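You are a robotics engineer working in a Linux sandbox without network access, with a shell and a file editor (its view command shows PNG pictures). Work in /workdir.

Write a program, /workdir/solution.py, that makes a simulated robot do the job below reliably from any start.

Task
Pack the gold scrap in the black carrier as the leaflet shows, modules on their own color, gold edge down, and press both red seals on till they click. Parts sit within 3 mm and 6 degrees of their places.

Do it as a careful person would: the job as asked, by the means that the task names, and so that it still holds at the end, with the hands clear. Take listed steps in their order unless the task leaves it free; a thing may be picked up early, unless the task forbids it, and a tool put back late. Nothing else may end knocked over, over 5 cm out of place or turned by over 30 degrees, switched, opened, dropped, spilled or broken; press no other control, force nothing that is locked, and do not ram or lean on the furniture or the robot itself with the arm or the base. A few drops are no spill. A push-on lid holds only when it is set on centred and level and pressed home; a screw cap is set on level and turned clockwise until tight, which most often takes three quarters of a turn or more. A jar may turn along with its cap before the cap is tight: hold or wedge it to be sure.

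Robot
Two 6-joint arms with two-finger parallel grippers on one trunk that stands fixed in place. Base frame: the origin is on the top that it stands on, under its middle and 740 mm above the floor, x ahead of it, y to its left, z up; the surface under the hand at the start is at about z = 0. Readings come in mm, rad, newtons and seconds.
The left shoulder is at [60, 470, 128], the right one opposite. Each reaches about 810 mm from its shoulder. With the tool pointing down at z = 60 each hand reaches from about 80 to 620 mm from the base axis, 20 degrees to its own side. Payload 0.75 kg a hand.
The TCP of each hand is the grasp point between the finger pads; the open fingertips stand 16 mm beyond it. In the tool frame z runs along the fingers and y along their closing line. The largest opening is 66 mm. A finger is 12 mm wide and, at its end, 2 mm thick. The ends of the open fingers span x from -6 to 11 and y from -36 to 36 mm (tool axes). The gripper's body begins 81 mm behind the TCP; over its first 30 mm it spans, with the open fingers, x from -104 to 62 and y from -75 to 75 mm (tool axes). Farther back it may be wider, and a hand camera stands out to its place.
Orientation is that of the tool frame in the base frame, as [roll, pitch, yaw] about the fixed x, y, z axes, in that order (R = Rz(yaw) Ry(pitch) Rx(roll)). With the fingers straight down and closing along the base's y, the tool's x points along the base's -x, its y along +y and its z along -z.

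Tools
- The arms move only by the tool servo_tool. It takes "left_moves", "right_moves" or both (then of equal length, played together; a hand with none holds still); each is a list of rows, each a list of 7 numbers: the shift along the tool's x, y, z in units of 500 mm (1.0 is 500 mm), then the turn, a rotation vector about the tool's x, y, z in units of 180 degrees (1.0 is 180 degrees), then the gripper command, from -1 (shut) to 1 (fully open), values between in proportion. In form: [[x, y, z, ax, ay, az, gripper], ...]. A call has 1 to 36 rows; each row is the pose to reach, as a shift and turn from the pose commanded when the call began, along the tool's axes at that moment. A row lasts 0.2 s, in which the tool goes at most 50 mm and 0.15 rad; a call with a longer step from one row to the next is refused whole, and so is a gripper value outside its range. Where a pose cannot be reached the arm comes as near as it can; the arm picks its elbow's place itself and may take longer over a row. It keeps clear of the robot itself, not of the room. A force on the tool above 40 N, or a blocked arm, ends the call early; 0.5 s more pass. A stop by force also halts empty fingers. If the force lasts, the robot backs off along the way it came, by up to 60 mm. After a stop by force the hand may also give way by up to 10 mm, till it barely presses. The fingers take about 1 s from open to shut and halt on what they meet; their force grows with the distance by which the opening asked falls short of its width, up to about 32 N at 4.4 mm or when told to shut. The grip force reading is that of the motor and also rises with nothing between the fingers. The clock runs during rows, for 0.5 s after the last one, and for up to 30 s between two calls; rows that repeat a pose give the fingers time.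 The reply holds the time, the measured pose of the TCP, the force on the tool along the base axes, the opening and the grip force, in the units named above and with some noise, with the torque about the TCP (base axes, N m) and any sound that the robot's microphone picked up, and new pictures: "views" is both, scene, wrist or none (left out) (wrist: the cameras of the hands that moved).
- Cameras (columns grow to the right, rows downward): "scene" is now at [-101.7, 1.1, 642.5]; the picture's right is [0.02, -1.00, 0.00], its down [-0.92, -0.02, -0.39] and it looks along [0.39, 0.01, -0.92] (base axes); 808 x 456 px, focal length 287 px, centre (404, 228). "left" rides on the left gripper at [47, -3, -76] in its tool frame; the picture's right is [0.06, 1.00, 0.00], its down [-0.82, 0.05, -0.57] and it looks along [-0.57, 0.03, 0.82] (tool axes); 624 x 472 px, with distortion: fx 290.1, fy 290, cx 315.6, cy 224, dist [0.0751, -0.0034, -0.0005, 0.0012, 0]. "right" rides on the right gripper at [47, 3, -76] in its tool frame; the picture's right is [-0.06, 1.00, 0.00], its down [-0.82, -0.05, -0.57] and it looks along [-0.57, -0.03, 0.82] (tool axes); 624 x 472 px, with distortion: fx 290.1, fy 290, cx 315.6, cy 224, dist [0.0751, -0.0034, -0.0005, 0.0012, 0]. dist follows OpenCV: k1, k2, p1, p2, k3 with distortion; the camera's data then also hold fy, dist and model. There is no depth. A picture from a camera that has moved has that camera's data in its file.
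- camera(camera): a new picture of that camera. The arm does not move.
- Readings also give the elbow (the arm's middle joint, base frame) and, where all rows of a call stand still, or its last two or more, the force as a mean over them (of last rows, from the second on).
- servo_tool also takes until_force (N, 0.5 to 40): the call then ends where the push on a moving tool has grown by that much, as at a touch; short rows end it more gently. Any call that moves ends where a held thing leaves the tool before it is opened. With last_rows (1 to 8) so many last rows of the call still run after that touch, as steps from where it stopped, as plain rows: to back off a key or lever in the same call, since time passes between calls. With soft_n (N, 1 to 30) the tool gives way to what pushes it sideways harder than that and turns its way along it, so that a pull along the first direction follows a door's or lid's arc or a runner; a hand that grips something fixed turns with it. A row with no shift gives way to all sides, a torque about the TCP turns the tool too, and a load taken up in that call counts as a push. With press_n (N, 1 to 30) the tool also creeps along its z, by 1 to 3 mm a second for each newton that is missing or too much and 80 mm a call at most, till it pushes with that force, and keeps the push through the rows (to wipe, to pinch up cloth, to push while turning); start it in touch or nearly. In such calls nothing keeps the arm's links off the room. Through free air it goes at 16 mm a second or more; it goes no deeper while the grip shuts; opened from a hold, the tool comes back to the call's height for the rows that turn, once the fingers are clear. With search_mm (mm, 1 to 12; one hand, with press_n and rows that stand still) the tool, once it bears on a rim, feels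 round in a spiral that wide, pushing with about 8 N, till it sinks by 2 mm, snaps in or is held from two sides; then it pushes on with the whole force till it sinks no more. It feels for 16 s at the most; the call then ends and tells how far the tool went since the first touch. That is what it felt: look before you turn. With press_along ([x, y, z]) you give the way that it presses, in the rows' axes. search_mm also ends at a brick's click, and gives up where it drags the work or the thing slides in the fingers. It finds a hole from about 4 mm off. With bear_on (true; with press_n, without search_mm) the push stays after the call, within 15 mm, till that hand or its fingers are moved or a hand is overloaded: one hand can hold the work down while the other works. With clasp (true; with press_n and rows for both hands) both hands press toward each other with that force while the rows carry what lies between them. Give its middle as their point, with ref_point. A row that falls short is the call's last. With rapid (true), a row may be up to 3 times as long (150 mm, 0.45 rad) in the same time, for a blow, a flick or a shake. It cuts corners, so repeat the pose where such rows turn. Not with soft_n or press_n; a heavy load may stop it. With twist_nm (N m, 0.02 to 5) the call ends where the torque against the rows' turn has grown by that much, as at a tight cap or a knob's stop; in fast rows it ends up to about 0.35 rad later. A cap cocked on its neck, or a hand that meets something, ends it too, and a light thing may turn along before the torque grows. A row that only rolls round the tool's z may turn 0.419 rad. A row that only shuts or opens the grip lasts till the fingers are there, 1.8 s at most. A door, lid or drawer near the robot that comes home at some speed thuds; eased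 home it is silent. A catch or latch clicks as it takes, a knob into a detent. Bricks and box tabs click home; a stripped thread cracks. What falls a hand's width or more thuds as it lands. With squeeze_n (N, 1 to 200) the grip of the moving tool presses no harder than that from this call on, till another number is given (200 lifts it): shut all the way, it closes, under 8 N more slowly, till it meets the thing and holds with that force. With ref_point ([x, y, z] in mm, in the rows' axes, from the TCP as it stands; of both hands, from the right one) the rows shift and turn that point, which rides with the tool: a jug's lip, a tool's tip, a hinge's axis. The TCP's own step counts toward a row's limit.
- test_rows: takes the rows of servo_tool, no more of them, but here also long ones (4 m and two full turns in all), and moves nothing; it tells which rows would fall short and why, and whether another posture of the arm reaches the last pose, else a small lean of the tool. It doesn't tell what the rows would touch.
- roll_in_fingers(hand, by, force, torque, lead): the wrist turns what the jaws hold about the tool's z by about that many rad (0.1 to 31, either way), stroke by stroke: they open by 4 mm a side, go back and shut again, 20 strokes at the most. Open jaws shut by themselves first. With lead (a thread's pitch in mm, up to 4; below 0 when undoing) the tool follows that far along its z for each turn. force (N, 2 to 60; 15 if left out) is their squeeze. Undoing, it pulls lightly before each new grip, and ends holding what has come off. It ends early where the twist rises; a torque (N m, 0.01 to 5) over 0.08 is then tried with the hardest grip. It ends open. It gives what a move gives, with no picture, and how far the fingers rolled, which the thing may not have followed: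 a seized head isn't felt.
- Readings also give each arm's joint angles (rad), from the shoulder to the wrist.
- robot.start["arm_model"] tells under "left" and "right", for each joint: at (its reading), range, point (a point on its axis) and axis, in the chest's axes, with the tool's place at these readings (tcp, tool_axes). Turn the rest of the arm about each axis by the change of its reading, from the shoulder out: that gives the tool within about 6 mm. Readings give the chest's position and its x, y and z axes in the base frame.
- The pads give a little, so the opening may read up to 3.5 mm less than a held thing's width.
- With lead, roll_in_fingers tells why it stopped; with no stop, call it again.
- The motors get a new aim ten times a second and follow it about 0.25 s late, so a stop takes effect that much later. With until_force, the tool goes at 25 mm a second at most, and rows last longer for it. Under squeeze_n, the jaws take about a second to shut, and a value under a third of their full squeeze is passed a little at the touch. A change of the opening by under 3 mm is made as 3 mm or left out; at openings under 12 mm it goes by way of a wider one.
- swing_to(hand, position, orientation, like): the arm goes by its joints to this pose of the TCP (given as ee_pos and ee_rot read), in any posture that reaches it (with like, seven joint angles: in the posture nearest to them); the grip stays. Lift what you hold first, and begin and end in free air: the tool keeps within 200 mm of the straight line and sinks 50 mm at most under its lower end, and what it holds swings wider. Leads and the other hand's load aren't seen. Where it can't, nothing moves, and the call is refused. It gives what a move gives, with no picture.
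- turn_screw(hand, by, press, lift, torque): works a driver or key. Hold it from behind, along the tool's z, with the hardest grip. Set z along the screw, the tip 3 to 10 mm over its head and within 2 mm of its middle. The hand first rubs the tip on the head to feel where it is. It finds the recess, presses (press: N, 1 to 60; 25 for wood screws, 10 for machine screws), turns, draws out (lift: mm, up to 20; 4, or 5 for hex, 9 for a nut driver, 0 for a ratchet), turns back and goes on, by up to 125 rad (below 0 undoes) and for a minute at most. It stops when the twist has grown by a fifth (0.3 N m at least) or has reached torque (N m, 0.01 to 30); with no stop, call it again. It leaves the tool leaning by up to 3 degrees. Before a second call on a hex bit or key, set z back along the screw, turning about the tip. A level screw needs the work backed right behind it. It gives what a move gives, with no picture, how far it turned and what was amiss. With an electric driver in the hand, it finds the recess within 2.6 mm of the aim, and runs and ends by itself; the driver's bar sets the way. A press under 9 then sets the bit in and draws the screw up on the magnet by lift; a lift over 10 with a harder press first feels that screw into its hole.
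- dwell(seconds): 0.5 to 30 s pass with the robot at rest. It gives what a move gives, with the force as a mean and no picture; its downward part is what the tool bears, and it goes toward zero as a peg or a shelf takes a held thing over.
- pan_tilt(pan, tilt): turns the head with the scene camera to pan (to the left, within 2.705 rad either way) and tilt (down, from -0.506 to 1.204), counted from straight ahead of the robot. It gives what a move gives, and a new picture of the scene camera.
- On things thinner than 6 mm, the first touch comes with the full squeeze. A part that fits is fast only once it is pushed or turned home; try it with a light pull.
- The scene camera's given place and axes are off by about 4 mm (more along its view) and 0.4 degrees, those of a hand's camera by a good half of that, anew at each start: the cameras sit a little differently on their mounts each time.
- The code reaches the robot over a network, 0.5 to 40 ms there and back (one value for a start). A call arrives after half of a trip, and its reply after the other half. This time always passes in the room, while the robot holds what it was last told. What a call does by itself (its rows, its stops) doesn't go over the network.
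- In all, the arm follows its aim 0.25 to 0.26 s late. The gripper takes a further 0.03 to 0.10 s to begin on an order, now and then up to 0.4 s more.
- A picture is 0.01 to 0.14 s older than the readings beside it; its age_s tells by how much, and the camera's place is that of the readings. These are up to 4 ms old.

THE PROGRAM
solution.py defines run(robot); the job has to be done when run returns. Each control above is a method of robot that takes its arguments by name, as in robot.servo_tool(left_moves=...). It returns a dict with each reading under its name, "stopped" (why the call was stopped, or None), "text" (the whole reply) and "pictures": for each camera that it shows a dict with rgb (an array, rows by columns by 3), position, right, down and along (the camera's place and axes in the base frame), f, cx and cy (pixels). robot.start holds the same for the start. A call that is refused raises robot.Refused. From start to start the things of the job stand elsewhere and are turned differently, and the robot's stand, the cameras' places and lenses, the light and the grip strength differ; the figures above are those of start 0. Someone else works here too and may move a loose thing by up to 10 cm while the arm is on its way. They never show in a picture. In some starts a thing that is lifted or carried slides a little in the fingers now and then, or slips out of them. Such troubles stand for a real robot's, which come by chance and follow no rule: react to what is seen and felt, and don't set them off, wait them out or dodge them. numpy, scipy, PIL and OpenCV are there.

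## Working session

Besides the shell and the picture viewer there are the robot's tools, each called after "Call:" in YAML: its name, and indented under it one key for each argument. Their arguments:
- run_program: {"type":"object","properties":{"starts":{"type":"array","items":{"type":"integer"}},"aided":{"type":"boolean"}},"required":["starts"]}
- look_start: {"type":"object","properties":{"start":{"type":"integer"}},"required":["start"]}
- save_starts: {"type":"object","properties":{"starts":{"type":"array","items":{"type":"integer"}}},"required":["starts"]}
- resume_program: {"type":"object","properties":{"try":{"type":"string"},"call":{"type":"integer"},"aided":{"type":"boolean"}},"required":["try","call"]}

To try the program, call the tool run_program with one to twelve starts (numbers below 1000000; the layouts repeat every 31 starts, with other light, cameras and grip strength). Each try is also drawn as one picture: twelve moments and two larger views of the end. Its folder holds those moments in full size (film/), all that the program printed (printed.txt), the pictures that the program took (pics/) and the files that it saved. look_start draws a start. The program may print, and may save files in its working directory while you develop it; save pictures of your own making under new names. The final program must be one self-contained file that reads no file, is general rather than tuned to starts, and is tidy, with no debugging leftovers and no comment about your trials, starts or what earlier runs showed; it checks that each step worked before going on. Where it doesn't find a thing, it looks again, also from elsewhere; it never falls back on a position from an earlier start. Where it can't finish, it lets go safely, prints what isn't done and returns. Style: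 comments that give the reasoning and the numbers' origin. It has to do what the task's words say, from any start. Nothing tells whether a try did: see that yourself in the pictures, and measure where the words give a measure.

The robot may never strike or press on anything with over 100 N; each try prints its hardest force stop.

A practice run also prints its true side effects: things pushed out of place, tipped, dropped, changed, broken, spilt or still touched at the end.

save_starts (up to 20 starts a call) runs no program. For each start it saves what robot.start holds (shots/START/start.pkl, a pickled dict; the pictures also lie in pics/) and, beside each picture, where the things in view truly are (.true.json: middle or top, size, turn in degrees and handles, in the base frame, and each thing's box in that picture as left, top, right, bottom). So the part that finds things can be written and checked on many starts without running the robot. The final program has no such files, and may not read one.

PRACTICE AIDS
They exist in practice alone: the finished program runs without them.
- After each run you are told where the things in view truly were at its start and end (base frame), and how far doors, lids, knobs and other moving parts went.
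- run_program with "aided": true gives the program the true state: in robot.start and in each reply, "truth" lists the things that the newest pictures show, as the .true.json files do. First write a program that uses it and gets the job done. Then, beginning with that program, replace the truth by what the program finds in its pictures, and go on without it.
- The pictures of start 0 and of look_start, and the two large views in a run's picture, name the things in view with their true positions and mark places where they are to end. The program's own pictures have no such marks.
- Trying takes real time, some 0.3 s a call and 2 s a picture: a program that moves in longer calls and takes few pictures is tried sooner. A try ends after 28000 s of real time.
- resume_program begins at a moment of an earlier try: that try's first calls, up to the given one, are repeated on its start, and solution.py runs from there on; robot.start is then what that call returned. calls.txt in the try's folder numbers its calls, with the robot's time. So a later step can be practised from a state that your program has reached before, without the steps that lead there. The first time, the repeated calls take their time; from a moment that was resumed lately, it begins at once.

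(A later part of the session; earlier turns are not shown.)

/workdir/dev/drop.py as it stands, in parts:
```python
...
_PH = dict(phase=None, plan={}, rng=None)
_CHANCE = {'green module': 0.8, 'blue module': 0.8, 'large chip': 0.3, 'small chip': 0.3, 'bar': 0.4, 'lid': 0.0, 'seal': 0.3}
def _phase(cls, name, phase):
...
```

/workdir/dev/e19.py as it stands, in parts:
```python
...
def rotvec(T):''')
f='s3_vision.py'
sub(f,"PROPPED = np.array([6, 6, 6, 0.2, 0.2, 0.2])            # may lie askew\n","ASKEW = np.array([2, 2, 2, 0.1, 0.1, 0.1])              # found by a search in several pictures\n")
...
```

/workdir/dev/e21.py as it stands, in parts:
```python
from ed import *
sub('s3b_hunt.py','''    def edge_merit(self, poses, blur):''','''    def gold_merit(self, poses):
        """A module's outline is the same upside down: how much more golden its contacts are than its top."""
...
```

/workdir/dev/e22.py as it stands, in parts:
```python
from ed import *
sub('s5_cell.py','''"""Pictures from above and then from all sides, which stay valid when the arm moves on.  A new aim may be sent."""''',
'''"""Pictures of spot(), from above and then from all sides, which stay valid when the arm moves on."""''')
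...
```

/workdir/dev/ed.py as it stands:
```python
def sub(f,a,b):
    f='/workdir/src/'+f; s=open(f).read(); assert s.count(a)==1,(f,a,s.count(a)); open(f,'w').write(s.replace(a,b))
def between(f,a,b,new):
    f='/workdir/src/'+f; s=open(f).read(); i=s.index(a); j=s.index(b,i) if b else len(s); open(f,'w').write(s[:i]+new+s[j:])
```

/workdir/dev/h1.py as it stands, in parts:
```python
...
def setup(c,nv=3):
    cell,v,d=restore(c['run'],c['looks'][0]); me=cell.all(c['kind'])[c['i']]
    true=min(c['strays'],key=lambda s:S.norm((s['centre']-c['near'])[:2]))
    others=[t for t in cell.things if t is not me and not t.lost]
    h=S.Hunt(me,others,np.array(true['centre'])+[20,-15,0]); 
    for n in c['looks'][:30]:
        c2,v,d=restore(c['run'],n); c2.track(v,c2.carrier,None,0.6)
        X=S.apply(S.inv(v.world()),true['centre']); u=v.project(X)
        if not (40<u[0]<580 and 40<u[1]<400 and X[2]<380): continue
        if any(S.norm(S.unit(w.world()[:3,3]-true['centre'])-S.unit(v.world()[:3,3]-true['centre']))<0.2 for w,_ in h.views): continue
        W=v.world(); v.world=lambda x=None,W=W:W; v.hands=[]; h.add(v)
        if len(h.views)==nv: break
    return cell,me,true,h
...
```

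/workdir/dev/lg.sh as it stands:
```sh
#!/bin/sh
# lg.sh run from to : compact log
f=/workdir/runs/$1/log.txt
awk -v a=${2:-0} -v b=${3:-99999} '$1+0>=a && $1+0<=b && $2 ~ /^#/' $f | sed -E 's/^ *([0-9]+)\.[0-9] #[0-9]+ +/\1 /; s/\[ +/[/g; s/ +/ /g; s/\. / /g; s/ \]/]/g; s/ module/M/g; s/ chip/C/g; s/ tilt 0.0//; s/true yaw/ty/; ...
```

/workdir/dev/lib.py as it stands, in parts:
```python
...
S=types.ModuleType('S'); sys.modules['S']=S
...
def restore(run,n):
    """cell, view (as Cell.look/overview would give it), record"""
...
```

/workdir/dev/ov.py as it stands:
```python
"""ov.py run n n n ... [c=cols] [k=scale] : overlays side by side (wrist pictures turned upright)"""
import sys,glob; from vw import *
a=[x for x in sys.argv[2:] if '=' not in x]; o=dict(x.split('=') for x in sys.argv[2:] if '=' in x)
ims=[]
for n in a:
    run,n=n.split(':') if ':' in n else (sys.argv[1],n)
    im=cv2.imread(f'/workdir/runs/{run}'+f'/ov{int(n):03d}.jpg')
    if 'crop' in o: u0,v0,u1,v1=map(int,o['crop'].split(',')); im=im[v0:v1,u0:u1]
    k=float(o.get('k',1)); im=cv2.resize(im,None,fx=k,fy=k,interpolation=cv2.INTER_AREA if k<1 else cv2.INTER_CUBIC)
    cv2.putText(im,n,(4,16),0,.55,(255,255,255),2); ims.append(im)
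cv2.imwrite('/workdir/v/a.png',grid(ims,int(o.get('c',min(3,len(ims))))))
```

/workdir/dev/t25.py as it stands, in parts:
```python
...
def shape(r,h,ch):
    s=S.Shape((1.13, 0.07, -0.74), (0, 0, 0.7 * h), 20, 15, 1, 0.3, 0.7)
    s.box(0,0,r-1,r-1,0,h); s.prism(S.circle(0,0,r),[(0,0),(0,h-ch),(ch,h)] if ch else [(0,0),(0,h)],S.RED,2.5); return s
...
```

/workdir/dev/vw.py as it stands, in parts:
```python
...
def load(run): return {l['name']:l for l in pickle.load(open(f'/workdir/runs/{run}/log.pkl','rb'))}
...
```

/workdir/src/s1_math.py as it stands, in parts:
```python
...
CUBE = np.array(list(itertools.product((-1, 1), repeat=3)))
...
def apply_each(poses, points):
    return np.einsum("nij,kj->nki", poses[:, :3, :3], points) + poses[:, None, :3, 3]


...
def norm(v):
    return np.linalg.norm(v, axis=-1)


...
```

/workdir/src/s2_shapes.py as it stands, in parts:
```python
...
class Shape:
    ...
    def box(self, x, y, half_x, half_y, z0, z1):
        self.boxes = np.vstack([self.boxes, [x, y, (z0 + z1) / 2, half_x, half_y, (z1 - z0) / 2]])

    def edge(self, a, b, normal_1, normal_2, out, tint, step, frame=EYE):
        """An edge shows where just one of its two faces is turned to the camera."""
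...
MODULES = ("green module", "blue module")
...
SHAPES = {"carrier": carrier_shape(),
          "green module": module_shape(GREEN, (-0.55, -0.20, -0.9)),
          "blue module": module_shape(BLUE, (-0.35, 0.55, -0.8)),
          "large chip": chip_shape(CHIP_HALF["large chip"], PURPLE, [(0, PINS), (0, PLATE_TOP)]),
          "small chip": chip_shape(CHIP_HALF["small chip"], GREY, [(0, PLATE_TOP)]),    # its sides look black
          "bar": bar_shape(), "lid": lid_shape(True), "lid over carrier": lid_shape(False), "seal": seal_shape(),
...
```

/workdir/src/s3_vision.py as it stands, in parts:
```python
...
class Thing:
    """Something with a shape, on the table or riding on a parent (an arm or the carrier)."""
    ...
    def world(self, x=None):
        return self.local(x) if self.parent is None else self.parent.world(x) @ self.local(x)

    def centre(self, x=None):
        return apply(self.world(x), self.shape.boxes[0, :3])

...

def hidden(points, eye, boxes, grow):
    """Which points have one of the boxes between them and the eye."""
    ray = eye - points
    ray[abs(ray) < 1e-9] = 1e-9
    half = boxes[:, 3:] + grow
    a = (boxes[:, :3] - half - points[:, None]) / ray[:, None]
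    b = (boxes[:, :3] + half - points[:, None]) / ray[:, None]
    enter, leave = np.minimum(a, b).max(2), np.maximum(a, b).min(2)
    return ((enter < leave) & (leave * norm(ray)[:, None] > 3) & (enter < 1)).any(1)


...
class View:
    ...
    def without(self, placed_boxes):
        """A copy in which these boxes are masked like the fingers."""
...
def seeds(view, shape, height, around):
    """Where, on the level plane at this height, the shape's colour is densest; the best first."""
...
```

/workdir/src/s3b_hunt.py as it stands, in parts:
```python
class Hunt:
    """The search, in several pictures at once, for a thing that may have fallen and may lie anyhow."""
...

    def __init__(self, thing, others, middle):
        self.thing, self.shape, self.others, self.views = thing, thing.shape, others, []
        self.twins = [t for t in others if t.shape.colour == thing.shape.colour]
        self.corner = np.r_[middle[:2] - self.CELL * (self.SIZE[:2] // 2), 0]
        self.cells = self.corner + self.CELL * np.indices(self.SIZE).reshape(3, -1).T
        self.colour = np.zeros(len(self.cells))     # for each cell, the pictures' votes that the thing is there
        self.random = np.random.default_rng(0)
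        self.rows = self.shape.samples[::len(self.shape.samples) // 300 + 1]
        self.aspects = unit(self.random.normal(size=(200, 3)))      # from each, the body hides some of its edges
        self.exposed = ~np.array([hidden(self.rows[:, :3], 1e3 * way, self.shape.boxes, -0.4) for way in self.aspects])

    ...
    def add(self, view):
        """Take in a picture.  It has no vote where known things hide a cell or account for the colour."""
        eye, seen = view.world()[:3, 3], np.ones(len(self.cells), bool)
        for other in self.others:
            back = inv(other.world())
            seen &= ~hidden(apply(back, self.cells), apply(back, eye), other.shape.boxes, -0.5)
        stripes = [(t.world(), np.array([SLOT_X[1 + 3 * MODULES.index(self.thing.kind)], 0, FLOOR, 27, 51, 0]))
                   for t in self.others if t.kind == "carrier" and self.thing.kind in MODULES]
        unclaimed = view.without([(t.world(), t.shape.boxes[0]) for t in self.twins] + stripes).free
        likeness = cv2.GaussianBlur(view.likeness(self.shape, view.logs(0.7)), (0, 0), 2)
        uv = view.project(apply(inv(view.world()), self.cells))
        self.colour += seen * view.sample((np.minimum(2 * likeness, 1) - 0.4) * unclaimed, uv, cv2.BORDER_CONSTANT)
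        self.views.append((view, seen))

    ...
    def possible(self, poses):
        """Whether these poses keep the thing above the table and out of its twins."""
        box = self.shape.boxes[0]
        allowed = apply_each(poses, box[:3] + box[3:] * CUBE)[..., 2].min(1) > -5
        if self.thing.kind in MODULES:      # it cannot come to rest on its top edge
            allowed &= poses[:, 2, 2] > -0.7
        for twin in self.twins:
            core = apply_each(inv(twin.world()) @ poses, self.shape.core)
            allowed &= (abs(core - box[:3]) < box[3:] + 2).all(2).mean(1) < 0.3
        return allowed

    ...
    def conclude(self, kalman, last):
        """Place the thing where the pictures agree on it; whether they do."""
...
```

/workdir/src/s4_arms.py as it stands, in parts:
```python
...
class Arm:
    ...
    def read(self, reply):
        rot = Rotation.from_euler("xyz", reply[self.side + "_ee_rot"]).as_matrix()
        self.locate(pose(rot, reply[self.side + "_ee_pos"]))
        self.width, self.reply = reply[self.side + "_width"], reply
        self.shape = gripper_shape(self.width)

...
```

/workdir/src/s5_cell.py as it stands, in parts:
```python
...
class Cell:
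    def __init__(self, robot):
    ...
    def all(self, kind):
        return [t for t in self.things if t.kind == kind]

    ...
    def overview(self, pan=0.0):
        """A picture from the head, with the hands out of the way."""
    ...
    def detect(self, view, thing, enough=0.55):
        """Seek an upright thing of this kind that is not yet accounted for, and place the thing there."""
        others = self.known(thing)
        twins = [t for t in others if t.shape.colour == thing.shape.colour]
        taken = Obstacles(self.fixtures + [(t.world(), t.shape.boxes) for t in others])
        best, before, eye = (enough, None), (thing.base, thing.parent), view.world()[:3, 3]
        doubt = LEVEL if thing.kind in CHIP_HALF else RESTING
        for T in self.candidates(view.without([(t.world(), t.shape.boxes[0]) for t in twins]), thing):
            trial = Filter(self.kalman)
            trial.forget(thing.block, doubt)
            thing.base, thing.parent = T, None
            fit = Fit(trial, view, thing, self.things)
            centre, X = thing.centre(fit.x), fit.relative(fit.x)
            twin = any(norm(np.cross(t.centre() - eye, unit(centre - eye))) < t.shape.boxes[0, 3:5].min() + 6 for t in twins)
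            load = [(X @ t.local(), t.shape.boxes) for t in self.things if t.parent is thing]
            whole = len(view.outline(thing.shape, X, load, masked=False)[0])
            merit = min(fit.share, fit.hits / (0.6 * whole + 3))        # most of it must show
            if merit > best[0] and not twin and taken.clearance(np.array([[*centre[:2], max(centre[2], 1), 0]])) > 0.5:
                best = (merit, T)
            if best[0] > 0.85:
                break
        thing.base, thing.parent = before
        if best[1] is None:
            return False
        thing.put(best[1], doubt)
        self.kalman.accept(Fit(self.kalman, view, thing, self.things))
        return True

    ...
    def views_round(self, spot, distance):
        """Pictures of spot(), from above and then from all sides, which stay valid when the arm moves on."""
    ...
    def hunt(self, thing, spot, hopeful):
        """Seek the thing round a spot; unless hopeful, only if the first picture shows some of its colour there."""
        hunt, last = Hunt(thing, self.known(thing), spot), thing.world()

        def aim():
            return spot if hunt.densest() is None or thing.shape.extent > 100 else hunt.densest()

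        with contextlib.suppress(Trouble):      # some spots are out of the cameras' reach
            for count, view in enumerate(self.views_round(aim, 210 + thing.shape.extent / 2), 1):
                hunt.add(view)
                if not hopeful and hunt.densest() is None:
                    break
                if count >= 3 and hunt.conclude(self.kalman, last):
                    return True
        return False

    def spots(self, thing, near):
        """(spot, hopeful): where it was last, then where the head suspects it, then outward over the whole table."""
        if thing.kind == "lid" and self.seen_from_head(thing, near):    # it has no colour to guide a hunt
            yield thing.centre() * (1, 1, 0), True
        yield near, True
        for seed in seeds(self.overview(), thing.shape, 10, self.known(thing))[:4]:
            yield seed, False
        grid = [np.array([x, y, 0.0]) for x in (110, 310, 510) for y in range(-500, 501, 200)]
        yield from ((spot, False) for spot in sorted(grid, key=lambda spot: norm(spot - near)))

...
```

View /workdir/v/a.png

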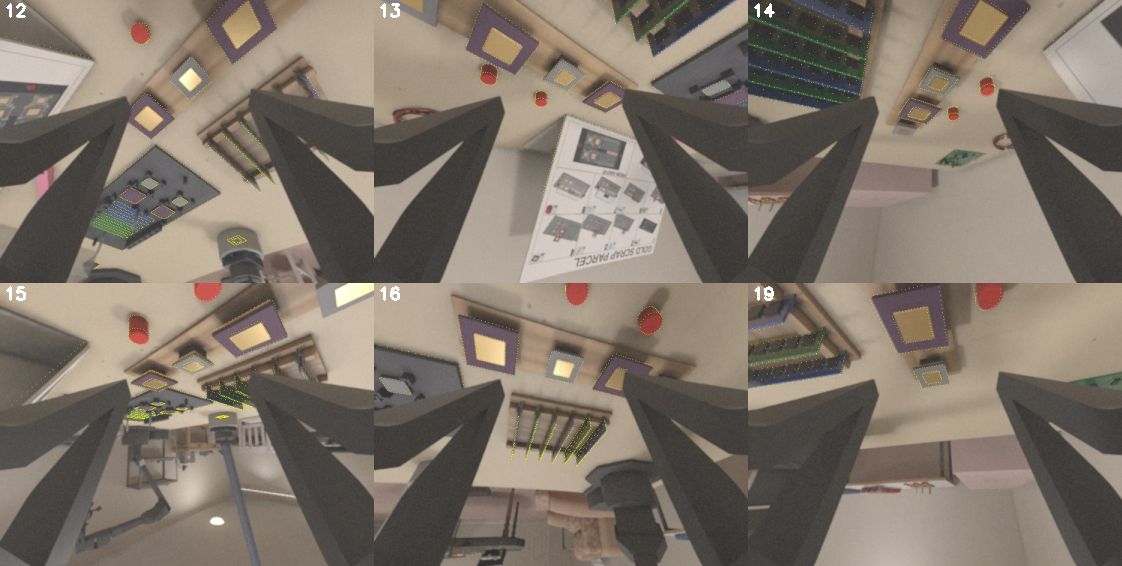

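```bash
cd /workdir/dev; cat > t27.py <<'EOF'
from lib import *
import re,os
for run in sorted(os.listdir('/workdir/runs')):
    if run[:3] not in ('018','019','020','021'): continue
    L=open(f'/workdir/runs/{run}/log.txt').read()
    c,v,d=restore(run,1); tr=d['truth']; tr=tr if isinstance(tr,list) else tr['things']
    small=[np.array(o['centre']) for o in tr if o['name'].startswith('small')]
    for k,cnt in {"carrier": 1, "leaflet": 1, "rack": 1, "lid": 1, "bar": 1, "seal": 2, "large chip": 2}.items():
        for _ in range(cnt):
            t=S.Thing(c.kalman,k,S.EYE)
            if c.detect(v,t,0.45): c.things.append(t)
    mid=np.mean([t.centre() for t in c.all('large chip')],0)
    sd=S.seeds(v,S.SHAPES['small chip'],24,c.things); sd=sd[S.norm(sd-mid)<220]
    print(run,len(c.things),len(sd),[int(min(S.norm(s-x) for x in small)) for s in sd[:5]],flush=True)
EOF
OMP_NUM_THREADS=1 python3 t27.py
```

```text
018_start0 9 8 [54, 47, 13, 14, 42]
018_start1 9 14 [60, 70, 6, 4, 42]
018_start13 9 8 [66, 75, 4, 4, 47]
018_start21 9 8 [62, 86, 59, 61, 50]
018_start25 9 7 [49, 9, 66, 136, 135]
018_start4 9 12 [60, 71, 8, 7, 44]
018_start7 9 11 [56, 69, 12, 8, 56]
018_start8 9 11 [79, 60, 10, 12, 60]
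019_start10 9 18 [56, 67, 6, 7, 38]
019_start11 9 8 [81, 63, 8, 6, 54]
019_start12 9 8 [60, 71, 5, 4, 46]
019_start2 9 8 [58, 78, 4, 4, 46]
019_start3 9 10 [77, 67, 8, 9, 52]
019_start5 9 13 [64, 79, 4, 4, 47]
019_start6 9 9 [64, 83, 4, 5, 43]
019_start9 9 10 [82, 64, 4, 4, 42]
020_start14 9 8 [61, 85, 4, 4, 54]
020_start15 9 11 [67, 77, 5, 6, 50]
020_start16 9 7 [64, 80, 4, 4, 48]
020_start17 9 10 [63, 63, 4, 4, 105]
020_start18 9 9 [64, 82, 5, 43, 8]
020_start19 9 9 [58, 83, 4, 4, 44]
020_start20 9 9 [76, 60, 4, 5, 36]
020_start22 9 18 [66, 68, 8, 7, 22]
020_start23 9 12 [81, 61, 4, 4, 48]
020_start24 9 10 [62, 71, 6, 6, 48]
020_start26 9 11 [68, 70, 5, 6, 28]
020_start27 9 12 [68, 62, 5, 6, 112]
021_start24 9 10 [62, 71, 6, 6, 46]
021_start28 9 12 [61, 7, 7, 58, 51]
021_start29 9 11 [87, 63, 5, 5, 55]
021_start30 9 8 [83, 60, 5, 5, 44]
```

```bash
cd /workdir/dev; cat > e23.py <<'EOF'
from ed import *
sub('s5_cell.py','''        yield near, True
        for seed in seeds(self.overview(), thing.shape, 10, self.known(thing))[:4]:
            yield seed, False
''','''        if thing in self.things:
            yield near, True
        known = self.known(thing)
        suspects = seeds(self.overview().without(bodies(twins(thing, known))), thing.shape, 18, known)[:12]
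        yield from ((spot, False) for spot in sorted(suspects, key=lambda spot: norm(spot - near) > 250)[:4])
''')
sub('s5_cell.py','''        twins = [t for t in others if t.shape.colour == thing.shape.colour]
''','''        alike = twins(thing, others)
''')
sub('s5_cell.py','view.without([(t.world(), t.shape.boxes[0]) for t in twins])','view.without(bodies(alike))')
sub('s5_cell.py','t.shape.boxes[0, 3:5].min() + 6 for t in twins)','t.shape.boxes[0, 3:5].min() + 6 for t in alike)')
sub('s5_cell.py','Hunt(thing, self.known(thing), spot), thing.world()','Hunt(thing, self.known(thing), spot, thing in self.things), thing.world()')
sub('s3b_hunt.py','''    def __init__(self, thing, others, middle):
        self.thing, self.shape, self.others, self.views = thing, thing.shape, others, []
        self.twins = [t for t in others if t.shape.colour == thing.shape.colour]
''','''    def __init__(self, thing, others, middle, fallen):
        self.thing, self.shape, self.others, self.views = thing, thing.shape, others, []
        self.twins = twins(thing, others)
        # The least height of its upright axis: a module cannot come to rest on its top edge.
        self.least_upright = 0.9 if not fallen else -0.7 if thing.kind in MODULES else -1.1
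''')
sub('s3b_hunt.py','view.without([(t.world(), t.shape.boxes[0]) for t in self.twins] + stripes)','view.without(bodies(self.twins) + stripes)')
sub('s3b_hunt.py','''        allowed = apply_each(poses, box[:3] + box[3:] * CUBE)[..., 2].min(1) > -5
        if self.thing.kind in MODULES:      # it cannot come to rest on its top edge
            allowed &= poses[:, 2, 2] > -0.7
''','''        allowed = (apply_each(poses, box[:3] + box[3:] * CUBE)[..., 2].min(1) > -5) & (poses[:, 2, 2] > self.least_upright)
''')
sub('s3_vision.py','''def hidden(points, eye, boxes, grow):''','''def twins(thing, others):
    """Those of the others that could be taken for the thing by their colour."""
    return [t for t in others if t.shape.colour == thing.shape.colour]


def bodies(things):
    return [(t.world(), t.shape.boxes[0]) for t in things]


def hidden(points, eye, boxes, grow):''')
sub('../dev/h1.py',"[20,-15,0]); ","[20,-15,0],True); ")
EOF
python3 e23.py; cd ..; sed -i "s/'lid': 0.0/'lid': 0.4/; s/'green module': 0.8, 'blue module': 0.8/'green module': 0.5, 'blue module': 0.5/" dev/drop.py; ./build.sh dev/drop.py
```

```text
2279 solution.py
```

Call:
run_program:
  starts: [31,33,38,45,48,51]
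  aided: true

```text
start 31: the program ran to its end; ended at 1486 s after 803 calls; force stops 0; side effects: none; picture: runs/022_start31/film.png
truly, at the start (base frame, mm): shipping carrier middle [310.0, -80.0, 26.0], turned -90.0 degrees; memory module middle [285.0, -331.0, 23.0], turned -90.0 degrees; memory module middle [285.0, -409.0, 23.0], turned -90.0 degrees; memory module middle [285.0, -357.0, 23.0], turned -90.0 degrees; memory module middle [285.0, -435.0, 23.0], turned -90.0 degrees; memory module middle [285.0, -305.0, 23.0], turned -90.0 degrees; memory module middle [285.0, -383.0, 23.0], turned -90.0 degrees; large ceramic chip middle [433.0, -272.0, 20.0], turned -92.0 degrees; large ceramic chip middle [430.0, -415.0, 20.0], turned -90.0 degrees; small ceramic chip middle [429.0, -336.0, 20.0], turned -79.0 degrees; small ceramic chip middle [432.0, -473.0, 20.0], turned -91.0 degrees; keeper bar middle [470.0, -26.0, 8.0], turned -88.0 degrees; carrier lid middle [213.0, 278.0, 37.0], turned -171.0 degrees; press seal middle [181.0, 93.0, 9.0], turned -101.0 degrees; press seal middle [198.0, -75.0, 9.0], turned 100.0 degrees
truly, at the end (base frame, mm): shipping carrier middle [311.0, -80.0, 26.0], turned -90.0 degrees; memory module middle [310.0, 20.0, 23.0], turned 90.0 degrees; memory module middle [310.0, -19.0, 23.0], turned 90.0 degrees; memory module middle [145.0, -100.0, 2.0], turned -1.0 degrees; memory module middle [311.0, -39.0, 23.0], turned -90.0 degrees; memory module middle [311.0, -59.0, 23.0], turned -90.0 degrees; large ceramic chip middle [273.0, -128.0, 18.0], turned 180.0 degrees; large ceramic chip middle [349.0, -128.0, 18.0], turned 90.0 degrees; small ceramic chip middle [273.0, -179.0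, 18.0], turned -90.0 degrees; small ceramic chip middle [349.0, -179.0, 18.0], turned -90.0 degrees; keeper bar middle [311.0, -29.0, 46.0], turned -90.0 degrees; carrier lid middle [310.0, -79.0, 45.0], turned -90.0 degrees; press seal middle [96.0, -42.0, 9.0], turned -29.0 degrees; press seal middle [311.0, -232.0, 22.0], turned 168.0 degrees
the right arm was stopped: dropped on purpose: left the tool
the green module has slipped out
the right arm was stopped: dropped on purpose: left the tool
the blue module has slipped out
the right arm was stopped: dropped on purpose: left the tool
the blue module has slipped out
the fingers missed the blue module
the fingers missed the blue module
the fingers missed the blue module
the fingers missed the blue module
the fingers missed the blue module
the fingers missed the blue module
the fingers missed the blue module
GAVE UP blue module
the right arm was stopped: dropped on purpose: left the tool
the large chip has slipped out
the right arm was stopped: dropped on purpose: left the tool
the small chip has slipped out
the left arm was stopped: dropped on purpose: left the tool
the seal has slipped out
the right arm has no free way
the right arm has no free way
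the right arm has no free way
the right arm has no free way
the right arm has no free way
the right arm has no free way
the right arm has no free way
GAVE UP seal
Packed and sealed.

start 33: the program ran to its end; ended at 2424 s after 1098 calls; force stops 0; side effects: none; picture: runs/022_start33/film.png
truly, at the start (base frame, mm): shipping carrier middle [293.0, -64.0, 26.0], turned -88.0 degrees; memory module middle [285.0, -331.0, 23.0], turned -90.0 degrees; memory module middle [285.0, -409.0, 23.0], turned -90.0 degrees; memory module middle [285.0, -357.0, 23.0], turned -90.0 degrees; memory module middle [285.0, -435.0, 23.0], turned -90.0 degrees; memory module middle [285.0, -305.0, 23.0], turned -90.0 degrees; memory module middle [285.0, -383.0, 23.0], turned -90.0 degrees; large ceramic chip middle [435.0, -265.0, 20.0], turned -94.0 degrees; large ceramic chip middle [430.0, -415.0, 20.0], turned -90.0 degrees; small ceramic chip middle [418.0, -343.0, 20.0], turned -94.0 degrees; small ceramic chip middle [426.0, -474.0, 20.0], turned -85.0 degrees; keeper bar middle [466.0, 64.0, 8.0], turned -69.0 degrees; carrier lid middle [401.0, 325.0, 37.0], turned 136.0 degrees; press seal middle [439.0, -107.0, 9.0], turned -34.0 degrees; press seal middle [410.0, -163.0, 9.0], turned -84.0 degrees
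truly, at the end (base frame, mm): shipping carrier middle [292.0, -66.0, 26.0], turned -89.0 degrees; memory module middle [289.0, 34.0, 23.0], turned 91.0 degrees; memory module middle [290.0, -6.0, 23.0], turned -89.0 degrees; memory module middle [289.0, 15.0, 23.0], turned 92.0 degrees; memory module middle [291.0, -66.0, 23.0], turned -89.0 degrees; memory module middle [290.0, -26.0, 23.0], turned 91.0 degrees; memory module middle [291.0, -46.0, 23.0], turned 92.0 degrees; large ceramic chip middle [256.0, -115.0, 18.0], turned -179.0 degrees; large ceramic chip middle [332.0, -113.0, 18.0], turned -88.0 degrees; small ceramic chip middle [256.0, -166.0, 18.0], turned 2.0 degrees; small ceramic chip middle [332.0, -164.0, 18.0], turned 92.0 degrees; keeper bar middle [290.0, -16.0, 46.0], turned -89.0 degrees; carrier lid middle [291.0, -66.0, 45.0], turned -88.0 degrees; press seal middle [288.0, 86.0, 22.0], turned 71.0 degrees; press seal middle [296.0, -217.0, 22.0], turned 165.0 degrees
the right arm was stopped: dropped on purpose: left the tool
the green module has slipped out
the right arm was stopped: dropped on purpose: left the tool
the green module has slipped out
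the right arm was stopped: dropped on purpose: left the tool
the blue module has slipped out
the right arm was stopped: dropped on purpose: left the tool
the blue module has slipped out
the right arm was stopped: dropped on purpose: left the tool
the blue module has slipped out
the right arm was stopped: dropped on purpose: left the tool
the small chip has slipped out
the left arm was stopped: dropped on purpose: left the tool
the lid has slipped out
the lid is nowhere to be seen
Packed and sealed.

start 38: the program ran to its end; ended at 5671 s after 2252 calls; force stops 2, the hardest at 44 N; side effects: none; picture: runs/022_start38/film.png
truly, at the start (base frame, mm): shipping carrier middle [232.0, 19.0, 26.0], turned 98.0 degrees; memory module middle [285.0, -231.0, 23.0], turned -90.0 degrees; memory module middle [285.0, -309.0, 23.0], turned -90.0 degrees; memory module middle [285.0, -257.0, 23.0], turned -90.0 degrees; memory module middle [285.0, -335.0, 23.0], turned -90.0 degrees; memory module middle [285.0, -205.0, 23.0], turned -90.0 degrees; memory module middle [285.0, -283.0, 23.0], turned -90.0 degrees; large ceramic chip middle [430.0, -170.0, 20.0], turned -90.0 degrees; large ceramic chip middle [430.0, -314.0, 20.0], turned -87.0 degrees; small ceramic chip middle [432.0, -227.0, 17.0], turned -96.0 degrees; small ceramic chip middle [425.0, -385.0, 20.0], turned -95.0 degrees; keeper bar middle [417.0, 117.0, 8.0], turned 77.0 degrees; carrier lid middle [328.0, 314.0, 37.0], turned -174.0 degrees; press seal middle [372.0, -7.0, 9.0], turned 89.0 degrees; press seal middle [368.0, -91.0, 9.0], turned 87.0 degrees; packing leaflet middle [619.0, 20.0, 133.0], turned -90.0 degrees
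truly, at the end (base frame, mm): shipping carrier middle [229.0, 17.0, 26.0], turned 97.0 degrees; memory module middle [240.0, -82.0, 23.0], turned 97.0 degrees; memory module middle [236.0, -42.0, 23.0], turned -83.0 degrees; memory module middle [239.0, -62.0, 23.0], turned 97.0 degrees; memory module middle [229.0, 18.0, 23.0], turned 97.0 degrees; memory module middle [233.0, -23.0, 23.0], turned -83.0 degrees; memory module middle [232.0, -2.0, 23.0], turned 97.0 degrees; large ceramic chip middle [261.0, 69.0, 18.0], turned 7.0 degrees; large ceramic chip middle [186.0, 60.0, 18.0], turned 97.0 degrees; small ceramic chip middle [254.0, 120.0, 18.0], turned -84.0 degrees; small ceramic chip middle [179.0, 110.0, 18.0], turned -83.0 degrees; keeper bar middle [235.0, -32.0, 46.0], turned -83.0 degrees; carrier lid middle [233.0, 11.0, 59.0], turned 91.0 degrees; press seal middle [104.0, -42.0, 9.0], turned 8.0 degrees
the right arm was stopped: dropped on purpose: left the tool
the green module has slipped out
the right arm was stopped: dropped on purpose: left the tool
the blue module has slipped out
the right arm was stopped: dropped on purpose: left the tool
the blue module has slipped out
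the right arm was stopped: dropped on purpose: left the tool
the blue module has slipped out
the right arm was stopped: dropped on purpose: left the tool
the large chip has slipped out
the right arm was stopped: dropped on purpose: left the tool
the large chip has slipped out
the fingers missed the lid
the left arm was stopped: dropped on purpose: left the tool
the lid has slipped out
the lid is nowhere to be seen
the lid is nowhere to be seen
the lid is nowhere to be seen
the lid is nowhere to be seen
the lid is nowhere to be seen
the lid is nowhere to be seen
GAVE UP lid
the seal is not where it was
the seal is not where it was
the right hand does not settle where it should
the right arm was stopped: dropped on purpose: left the tool
the seal has slipped out
the seal is not where it was
the seal is not where it was
the seal is not where it was
the seal is not where it was
GAVE UP seal
the left arm was stopped: stopped in row 11 (left hand): the force on the tool passed its limit at 44 N (the readings are from after the stop); the commanded pose is now the measured one
the left arm was stopped: stopped in row 11 (left hand): the force on the tool passed its limit at 43 N (the readings are from after the stop); the commanded pose is now the measured one
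GAVE UP seal
Packed and sealed.

start 45: the program ran to its end; ended at 1484 s after 776 calls; force stops 0; side effects: none; picture: runs/022_start45/film.png
truly, at the start (base frame, mm): shipping carrier middle [274.0, 46.0, 26.0], turned -88.0 degrees; memory module middle [285.0, -181.0, 23.0], turned -90.0 degrees; memory module middle [285.0, -259.0, 23.0], turned -90.0 degrees; memory module middle [285.0, -207.0, 23.0], turned -90.0 degrees; memory module middle [285.0, -285.0, 23.0], turned -90.0 degrees; memory module middle [285.0, -155.0, 23.0], turned -90.0 degrees; memory module middle [285.0, -233.0, 23.0], turned -90.0 degrees; large ceramic chip middle [423.0, -119.0, 20.0], turned -90.0 degrees; large ceramic chip middle [430.0, -265.0, 20.0], turned -90.0 degrees; small ceramic chip middle [431.0, -205.0, 20.0], turned -95.0 degrees; small ceramic chip middle [430.0, -330.0, 20.0], turned -90.0 degrees; keeper bar middle [422.0, 136.0, 8.0], turned -108.0 degrees; carrier lid middle [296.0, 419.0, 37.0], turned -98.0 degrees; press seal middle [481.0, -59.0, 9.0], turned 84.0 degrees; press seal middle [462.0, -8.0, 9.0], turned 154.0 degrees; packing leaflet middle [627.0, 57.0, 133.0], turned -90.0 degrees
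truly, at the end (base frame, mm): shipping carrier middle [193.0, 42.0, 26.0], turned -88.0 degrees; memory module middle [190.0, 142.0, 23.0], turned -88.0 degrees; memory module middle [190.0, 103.0, 23.0], turned 92.0 degrees; memory module middle [191.0, 122.0, 23.0], turned -88.0 degrees; memory module middle [192.0, 42.0, 23.0], turned 92.0 degrees; memory module middle [191.0, 82.0, 23.0], turned -88.0 degrees; memory module middle [191.0, 62.0, 23.0], turned 92.0 degrees; large ceramic chip middle [156.0, -8.0, 18.0], turned -178.0 degrees; large ceramic chip middle [232.0, -5.0, 18.0], turned -88.0 degrees; small ceramic chip middle [158.0, -57.0, 18.0], turned 2.0 degrees; small ceramic chip middle [235.0, -55.0, 18.0], turned -178.0 degrees; keeper bar middle [191.0, 93.0, 46.0], turned -88.0 degrees; carrier lid middle [192.0, 41.0, 45.0], turned 92.0 degrees; press seal middle [198.0, -110.0, 22.0], turned 138.0 degrees; press seal middle [188.0, 194.0, 22.0], turned 134.0 degrees
the carrier is not where it was
the right arm was stopped: stopped in row 6 (right hand): the held thing left the tool; the commanded pose is now the measured one
the green module has slipped out
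the right arm was stopped: dropped on purpose: left the tool
the green module has slipped out
the right arm was stopped: dropped on purpose: left the tool
the green module has slipped out
the right arm was stopped: stopped in row 6 (right hand): the held thing left the tool; the commanded pose is now the measured one
the blue module has slipped out
the right arm was stopped: dropped on purpose: left the tool
the blue module has slipped out
the right arm was stopped: dropped on purpose: left the tool
the large chip has slipped out
the left arm was stopped: dropped on purpose: left the tool
the bar has slipped out
the right arm was stopped: dropped on purpose: left the tool
the seal has slipped out
Packed and sealed.

start 48: the program ran to its end; ended at 1146 s after 649 calls; force stops 0; side effects: none; picture: runs/022_start48/film.png
truly, at the start (base frame, mm): shipping carrier middle [313.0, -57.0, 26.0], turned -93.0 degrees; memory module middle [285.0, -331.0, 23.0], turned -90.0 degrees; memory module middle [285.0, -409.0, 23.0], turned -90.0 degrees; memory module middle [285.0, -357.0, 23.0], turned -90.0 degrees; memory module middle [285.0, -435.0, 23.0], turned -90.0 degrees; memory module middle [285.0, -305.0, 23.0], turned -90.0 degrees; memory module middle [285.0, -383.0, 23.0], turned -90.0 degrees; large ceramic chip middle [423.0, -280.0, 20.0], turned -90.0 degrees; large ceramic chip middle [433.0, -406.0, 20.0], turned -84.0 degrees; small ceramic chip middle [430.0, -345.0, 20.0], turned -90.0 degrees; small ceramic chip middle [438.0, -483.0, 20.0], turned -94.0 degrees; keeper bar middle [450.0, -14.0, 8.0], turned -76.0 degrees; carrier lid middle [293.0, 283.0, 37.0], turned -18.0 degrees; press seal middle [492.0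, -271.0, 9.0], turned -141.0 degrees; press seal middle [472.0, -141.0, 9.0], turned 78.0 degrees
truly, at the end (base frame, mm): shipping carrier middle [238.0, -73.0, 26.0], turned -91.0 degrees; memory module middle [240.0, 27.0, 23.0], turned 89.0 degrees; memory module middle [239.0, -13.0, 23.0], turned -91.0 degrees; memory module middle [240.0, 6.0, 23.0], turned 89.0 degrees; memory module middle [238.0, -73.0, 23.0], turned 89.0 degrees; memory module middle [239.0, -33.0, 23.0], turned -91.0 degrees; memory module middle [238.0, -53.0, 23.0], turned 89.0 degrees; large ceramic chip middle [200.0, -120.0, 18.0], turned 179.0 degrees; large ceramic chip middle [276.0, -123.0, 18.0], turned -91.0 degrees; small ceramic chip middle [199.0, -172.0, 18.0], turned -1.0 degrees; small ceramic chip middle [275.0, -172.0, 18.0], turned -2.0 degrees; keeper bar middle [240.0, -23.0, 46.0], turned -91.0 degrees; carrier lid middle [238.0, -72.0, 45.0], turned -91.0 degrees; press seal middle [235.0, -225.0, 22.0], turned -55.0 degrees; press seal middle [242.0, 79.0, 22.0], turned -17.0 degrees
the right arm was stopped: dropped on purpose: left the tool
the green module has slipped out
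the right arm was stopped: dropped on purpose: left the tool
the blue module has slipped out
the left arm was stopped: dropped on purpose: left the tool
the lid has slipped out
Packed and sealed.

start 51: the program ran to its end; ended at 1247 s after 572 calls; force stops 0; side effects: none; picture: runs/022_start51/film.png
truly, at the start (base frame, mm): shipping carrier middle [299.0, 91.0, 26.0], turned -88.0 degrees; memory module middle [285.0, -181.0, 23.0], turned -90.0 degrees; memory module middle [285.0, -259.0, 23.0], turned -90.0 degrees; memory module middle [285.0, -207.0, 23.0], turned -90.0 degrees; memory module middle [285.0, -285.0, 23.0], turned -90.0 degrees; memory module middle [285.0, -155.0, 23.0], turned -90.0 degrees; memory module middle [285.0, -233.0, 23.0], turned -90.0 degrees; large ceramic chip middle [430.0, -120.0, 20.0], turned -90.0 degrees; large ceramic chip middle [425.0, -256.0, 20.0], turned -91.0 degrees; small ceramic chip middle [426.0, -180.0, 19.0], turned -86.0 degrees; small ceramic chip middle [424.0, -333.0, 20.0], turned -83.0 degrees; keeper bar middle [453.0, 194.0, 8.0], turned -75.0 degrees; carrier lid middle [345.0, 484.0, 37.0], turned -14.0 degrees; press seal middle [472.0, -46.0, 9.0], turned -34.0 degrees; press seal middle [174.0, -105.0, 9.0], turned -14.0 degrees; packing leaflet middle [616.0, 65.0, 133.0], turned -91.0 degrees
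truly, at the end (base frame, mm): shipping carrier middle [299.0, 91.0, 26.0], turned -88.0 degrees; memory module middle [285.0, -181.0, 23.0], turned -90.0 degrees; memory module middle [285.0, -259.0, 23.0], turned -90.0 degrees; memory module middle [285.0, -207.0, 23.0], turned -90.0 degrees; memory module middle [285.0, -285.0, 23.0], turned -90.0 degrees; memory module middle [285.0, -155.0, 23.0], turned -90.0 degrees; memory module middle [285.0, -233.0, 23.0], turned -90.0 degrees; large ceramic chip middle [430.0, -120.0, 20.0], turned -90.0 degrees; large ceramic chip middle [425.0, -256.0, 20.0], turned -91.0 degrees; small ceramic chip middle [426.0, -180.0, 19.0], turned -86.0 degrees; small ceramic chip middle [424.0, -333.0, 20.0], turned -83.0 degrees; keeper bar middle [453.0, 194.0, 8.0], turned -75.0 degrees; carrier lid middle [345.0, 484.0, 37.0], turned -14.0 degrees; press seal middle [472.0, -46.0, 9.0], turned -34.0 degrees; press seal middle [174.0, -105.0, 9.0], turned -14.0 degrees
the small chip is nowhere to be seen
the small chip is nowhere to be seen
the small chip is nowhere to be seen
the small chip is nowhere to be seen
the small chip is nowhere to be seen
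the small chip is nowhere to be seen
the small chip is nowhere to be seen
the small chip is nowhere to be seen
Not done: green module, green module, green module, blue module, blue module, blue module, large chip, large chip, small chip, small chip, bar, lid, seal, seal
```

```bash
cd /workdir && dev/lg.sh 022_start51 38 200 | grep -E "hunt|FOUND|NOTYET|TROUBLE" | head -14; echo; dev/lg.sh 022_start38 38 140 | grep -E "hunt|FOUND|NOTYET|TROUBLE" | head; python3 - <<'EOF'
import json,glob
for s in range(31):
    t=json.load(open(f'/workdir/shots/{s}/pics/000_scene.true.json'))['things']
    x=[(o['name'][:7],o['centre'],o['tilt']) for o in t if o.get('tilt',0)>1 and 'leaf' not in o['name']]
    if x: print(s,x)
EOF
```

```text
48 hunt smallC? [432 -334 18.] False
63 FOUND smallC? v3 3.6/0.67 3.6/0.67 3.5/0.67 3.5/0.67 3.6/0.67 [429.5 -332 17.1] yaw -173.2 ERR [5.5 1 1.1] ty -83.0 tilt 0
75 hunt smallC? [432 -176 18.] False
95 hunt smallC? [444 -300 18.] False
98 hunt smallC? [408 -212 18.] False
101 hunt smallC? [436 -214 18.] False
103 hunt smallC? [510 -100 0.] False
108 hunt smallC? [510 -300 0.] False
112 hunt smallC? [310 -100 0.] False
116 hunt smallC? [310 -300 0.] False
119 hunt smallC? [510 100 0.] False
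124 hunt smallC? [310 100 0.] False
127 hunt smallC? [510 -500 0.] False
134 hunt smallC? [110 -100 0.] False

46 hunt smallC? [430 -384 18.] False
60 FOUND smallC? v3 3.8/0.80 3.6/0.79 3.7/0.79 3.7/0.80 3.7/0.79 [427.1 -382.7 14.7] yaw 85.2 tilt 0.2 ERR [2 2.3 -1.3] ty -95.0 tilt 0
72 hunt smallC? [434 -222 18.] False
92 FOUND smallC? v3 3.9/0.79 3.3/0.73 3.1/0.71 2.8/0.65 3.9/0.78 [431.9 -226 11.2] yaw -96.1 tilt 29.4 ERR [-0.1 2.9 -2.3] ty -96.0 tilt 30
124 TROUBLE the right arm was stopped: dropped on purpose: left the tool
124 TROUBLE the greenM has slipped out
124 hunt greenM2 [274.45 -139.45 15] True
138 FOUND greenM2 v3 5.7/0.74 5.7/0.74 5.7/0.73 5.7/0.73 5.7/0.73 [226.8 -185.2 11.4] yaw -159.3 tilt 96.2 ERR [-1.3 0.8 -0.3] ty 144.0 tilt 98
7 [('small c', [432.0, -227.0, 17.0], 30)]
18 [('small c', [415.0, -347.0, 19.0], 41)]
20 [('small c', [426.0, -180.0, 19.0], 39)]
21 [('small c', [430.0, -260.0, 19.0], 37), ('small c', [445.0, -384.0, 19.0], 40)]
25 [('small c', [435.0, -363.0, 17.0], 33)]
```

```bash
cd /workdir && dev/lg.sh 022_start51 63 104 | grep -E "look"; cd dev; python3 ov.py 022_start51 14 15 16 17 k=0.6 c=4
```

```text
63 look 12 right
75 look 13 scene
79 look 14 right
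85 look 15 right
95 look 16 right
98 look 17 right
101 look 18 right
103 look 19 right
```

View /workdir/v/a.png

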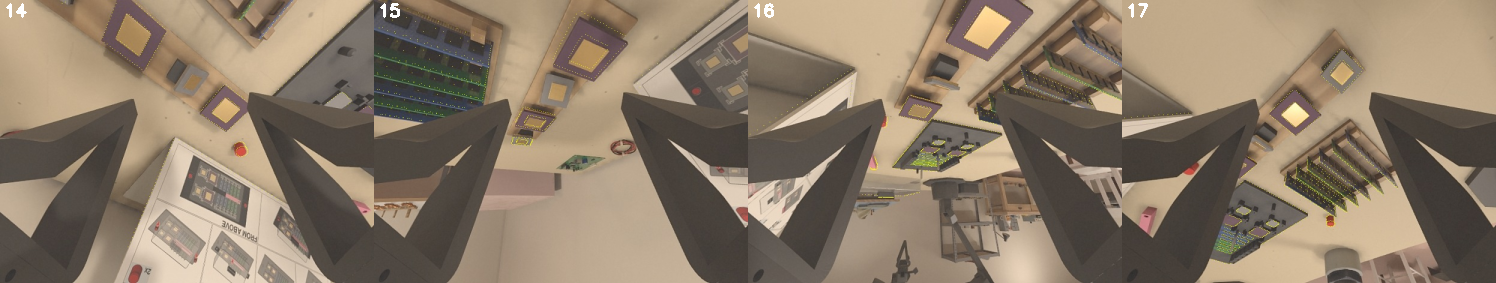

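```bash
cd /workdir/dev; cat > e24.py <<'EOF'
from ed import *
sub('s3b_hunt.py','''        # The least height of its upright axis: a module cannot come to rest on its top edge.
        self.least_upright = 0.9 if not fallen''','''        # The least height of its upright axis.  A chip may lean on its block from the start, but only a fall
        # turns a thing over, and a module cannot come to rest on its top edge.
        self.least_upright = 0.5 if not fallen''')
between('s5_cell.py','''        def aim():
            return spot if''','''    def spots(self''','''        with contextlib.suppress(Trouble):      # some spots are out of the cameras' reach
            for count, view in enumerate(self.views_round(lambda: spot, 210 + thing.shape.extent / 2), 1):
                hunt.add(view)
                densest = hunt.densest()
                if densest is not None and thing.shape.extent < 100:
                    spot = densest
                elif count == 1 and not hopeful:
                    break
                if count >= 3 and hunt.conclude(self.kalman, last):
                    return True
        return False

''')
EOF
python3 e24.py; cd ..; grep -n "DROP\|GAVE" runs/022_start31/log.txt | cut -c1-120; W=170 dev/lg.sh 022_start31 0 2000 | awk '/DROP blueM/{n++} n==2' | grep -v "carrier" | head -50
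```

```text
181: 238.5 #131 DROP green module0 carry 10 [335.7 -52.5  94.8] yaw 0.6 tilt 3.3 0.0
274: 385.7 #207 DROP blue module2 lift 3 [ 287.4 -304.3   67. ] yaw 0.3 tilt 0.2 0.0
455: 580.4 #325 DROP blue module0 carry 9 [316.  -83.7  86.1] yaw 0.5 tilt 3.7 0.0
601: 843.9 #455 GAVE UP blue module0
667: 936.4 #510 DROP large chip0 lift 2 [ 431.2 -413.2   63.6] yaw 1.1 tilt 0.5 0.0
746:1045.3 #566 DROP small chip1 lift 3 [ 429.9 -336.1   73.6] yaw -168.8 tilt 0.5 0.0
979:1285.3 #716 DROP seal1 carry 12 [290.   74.5  94.8] yaw -78.2 tilt 2.2 0.0
1082:1392.1 #770 GAVE UP seal1
580 DROP blueM0 carry 9 [316 -83.7 86.1] yaw 0.5 tilt 3.7 0.0
580 TROUBLE the right arm was stopped: dropped on purpose: left the tool
580 regroup
580 TROUBLE the blueM has slipped out
580 PACK blueM0 [0 0 8.] yaw 90.0
580 find blueM0 [315.1 -83.36 101.09]
580 hunt blueM0 [315.1 -83.36 15] True
580 park left
588 look 112 right
596 look 113 right
600 look 114 right
600 NOTYET blueM0 v3 2.2/0.27 2.0/0.34 1.7/0.37 1.8/0.33 [316 -83.7 86.1] yaw 0.5 tilt 3.7 ERR [4.1 -24.4 78.1] ty -90.0 tilt 0
600 park right
623 look 115 left
623 FOUND blueM0 v4 2.0/0.64 2.7/0.57 2.9/0.61 2.1/0.64 3.3/0.63 [372 -254.5 10.6] yaw 46.3 tilt 89.8 ERR [7.2 -3.1 0.6] ty -95.0 tilt 90
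623 plan direct 182 None
623 plan handover 182 8.1
623 take right blueM0 G([0 1 15.] z [0 1 -0.] x [-1 0 -0.]) [0 0 1.]
644 look 116 right
644 ok blueM0 65/94e2.0s1.0 65/94e2.0s0.5 51/120e-0.0s2.7 [371.5 -254.7 10.8] yaw 46.2 tilt 89.8 ERR [6.7 -3.3 0.9] ty -95.0 tilt 90
645 grip r 42 -> 42.0 F 0.0
648 approach r miss [1.47 3.34 5.61 10.08 -9.11 -1.88] lead [0 -12 -8 0 0 -0.] q2 1.91
651 approach r miss [0.74 -0.3 -0.4 1.44 -2.23 0.61] lead [-3 -3 1 -3 -4 -4.] q2 1.93
653 grip r 0 -> 28.8 F 32.6
654 look 117 right
654 FAIL blueM0 28/88e-0.3s1.1 26/88e-0.5s1.8 25/111e-1.2s3.8 [367.9 -253.1 67.1] yaw 47.0 tilt 89.7 nudge [0 0 0 0 0 -0.] ERR [1.9 0.1 0.2] ty -111.0 tilt 90
654 hand_over right [190 -60 85.] yaw 10.5 tilt 52.2 G([-32 0 21.] z [0.5 0 -0.87] x [-0.87 0 -0.5])
654 park left
665 look 118 right
665 ok blueM0 25/87e-0.3s2.1 21/73e-0.6s2.1 18/101e-1.4s4.0 [152.1 -67.7 97] yaw 10.4 tilt 52.8 nudge [44.4 0.66 3.41 -0.02 0.61 -0.19] ERR [-40.6 -3.8 14] ty 123.0 tilt 
665 take left blueM0 G([-32 0 21.] z [0.5 0 -0.87] x [-0.87 0 -0.5]) [-0.38 0.6 0.7]
672 look 119 left
672 ok blueM0 40/74e0.4s2.4 45/64e1.2s1.0 [153.5 -70.2 97.7] yaw 10.0 tilt 52.9 nudge [43.7 0.66 0 -0.03 0.17 -0.2] ERR [-38.2 -6.3 15.7] ty 123.0 tilt 127
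674 grip l 16 -> 16.4 F 0.0
676 approach l miss [-0.87 4.14 -2.29 7.41 -1.2 -1.78] lead [0 -12 -8 0 0 -0.] q2 1.84
679 approach l miss [-1.07 -0.15 1.75 -0.09 -2.43 1.18] lead [3 -5 -24 -3 0 3.] q2 1.81
681 grip l 0 -> 0.0 F 23.0
682 grip l 16 -> 16.0 F 0.0
684 TROUBLE the fingers missed the blueM
684 regroup
684 PACK blueM0 [0 0 8.] yaw 90.0
684 plan direct 1 None
684 plan handover 1 4.3
684 hand_over right [190 -60 85.] yaw 13.8 tilt 48.4 G([-44 0 21.] z [0.34 0 -0.94] x [-0.94 0 -0.34])
684 park left
692 look 120 right
692 ok blueM0 22/50e0.8s2.1 24/63e0.4s1.7 29/87e-0.3s3.5 [185.5 -62.2 84.1] yaw 13.8 tilt 48.9 nudge [46.48 0.33 0.73 -0.03 0.25 -0.01] ERR [-41.7 -9 12] ty 119.0 tilt 13
692 take left blueM0 G([-44 0 21.] z [0.34 0 -0.94] x [-0.94 0 -0.34]) [-0.33 0.63 0.7]
699 look 121 left
699 ok blueM0 38/62e0.7s0.8 38/62e0.8s0.5 [186.7 -61.6 84.2] yaw 13.9 tilt 48.7 nudge [46.48 0.34 0.74 -0.03 0.23 -0.01] ERR [-41.5 -9.4 11.1] ty 119.0 tilt 131
```

```bash
cd /workdir/dev; python3 ov.py 022_start31 116 117 118 119 k=0.6 c=4
```

```text
(no output)
```

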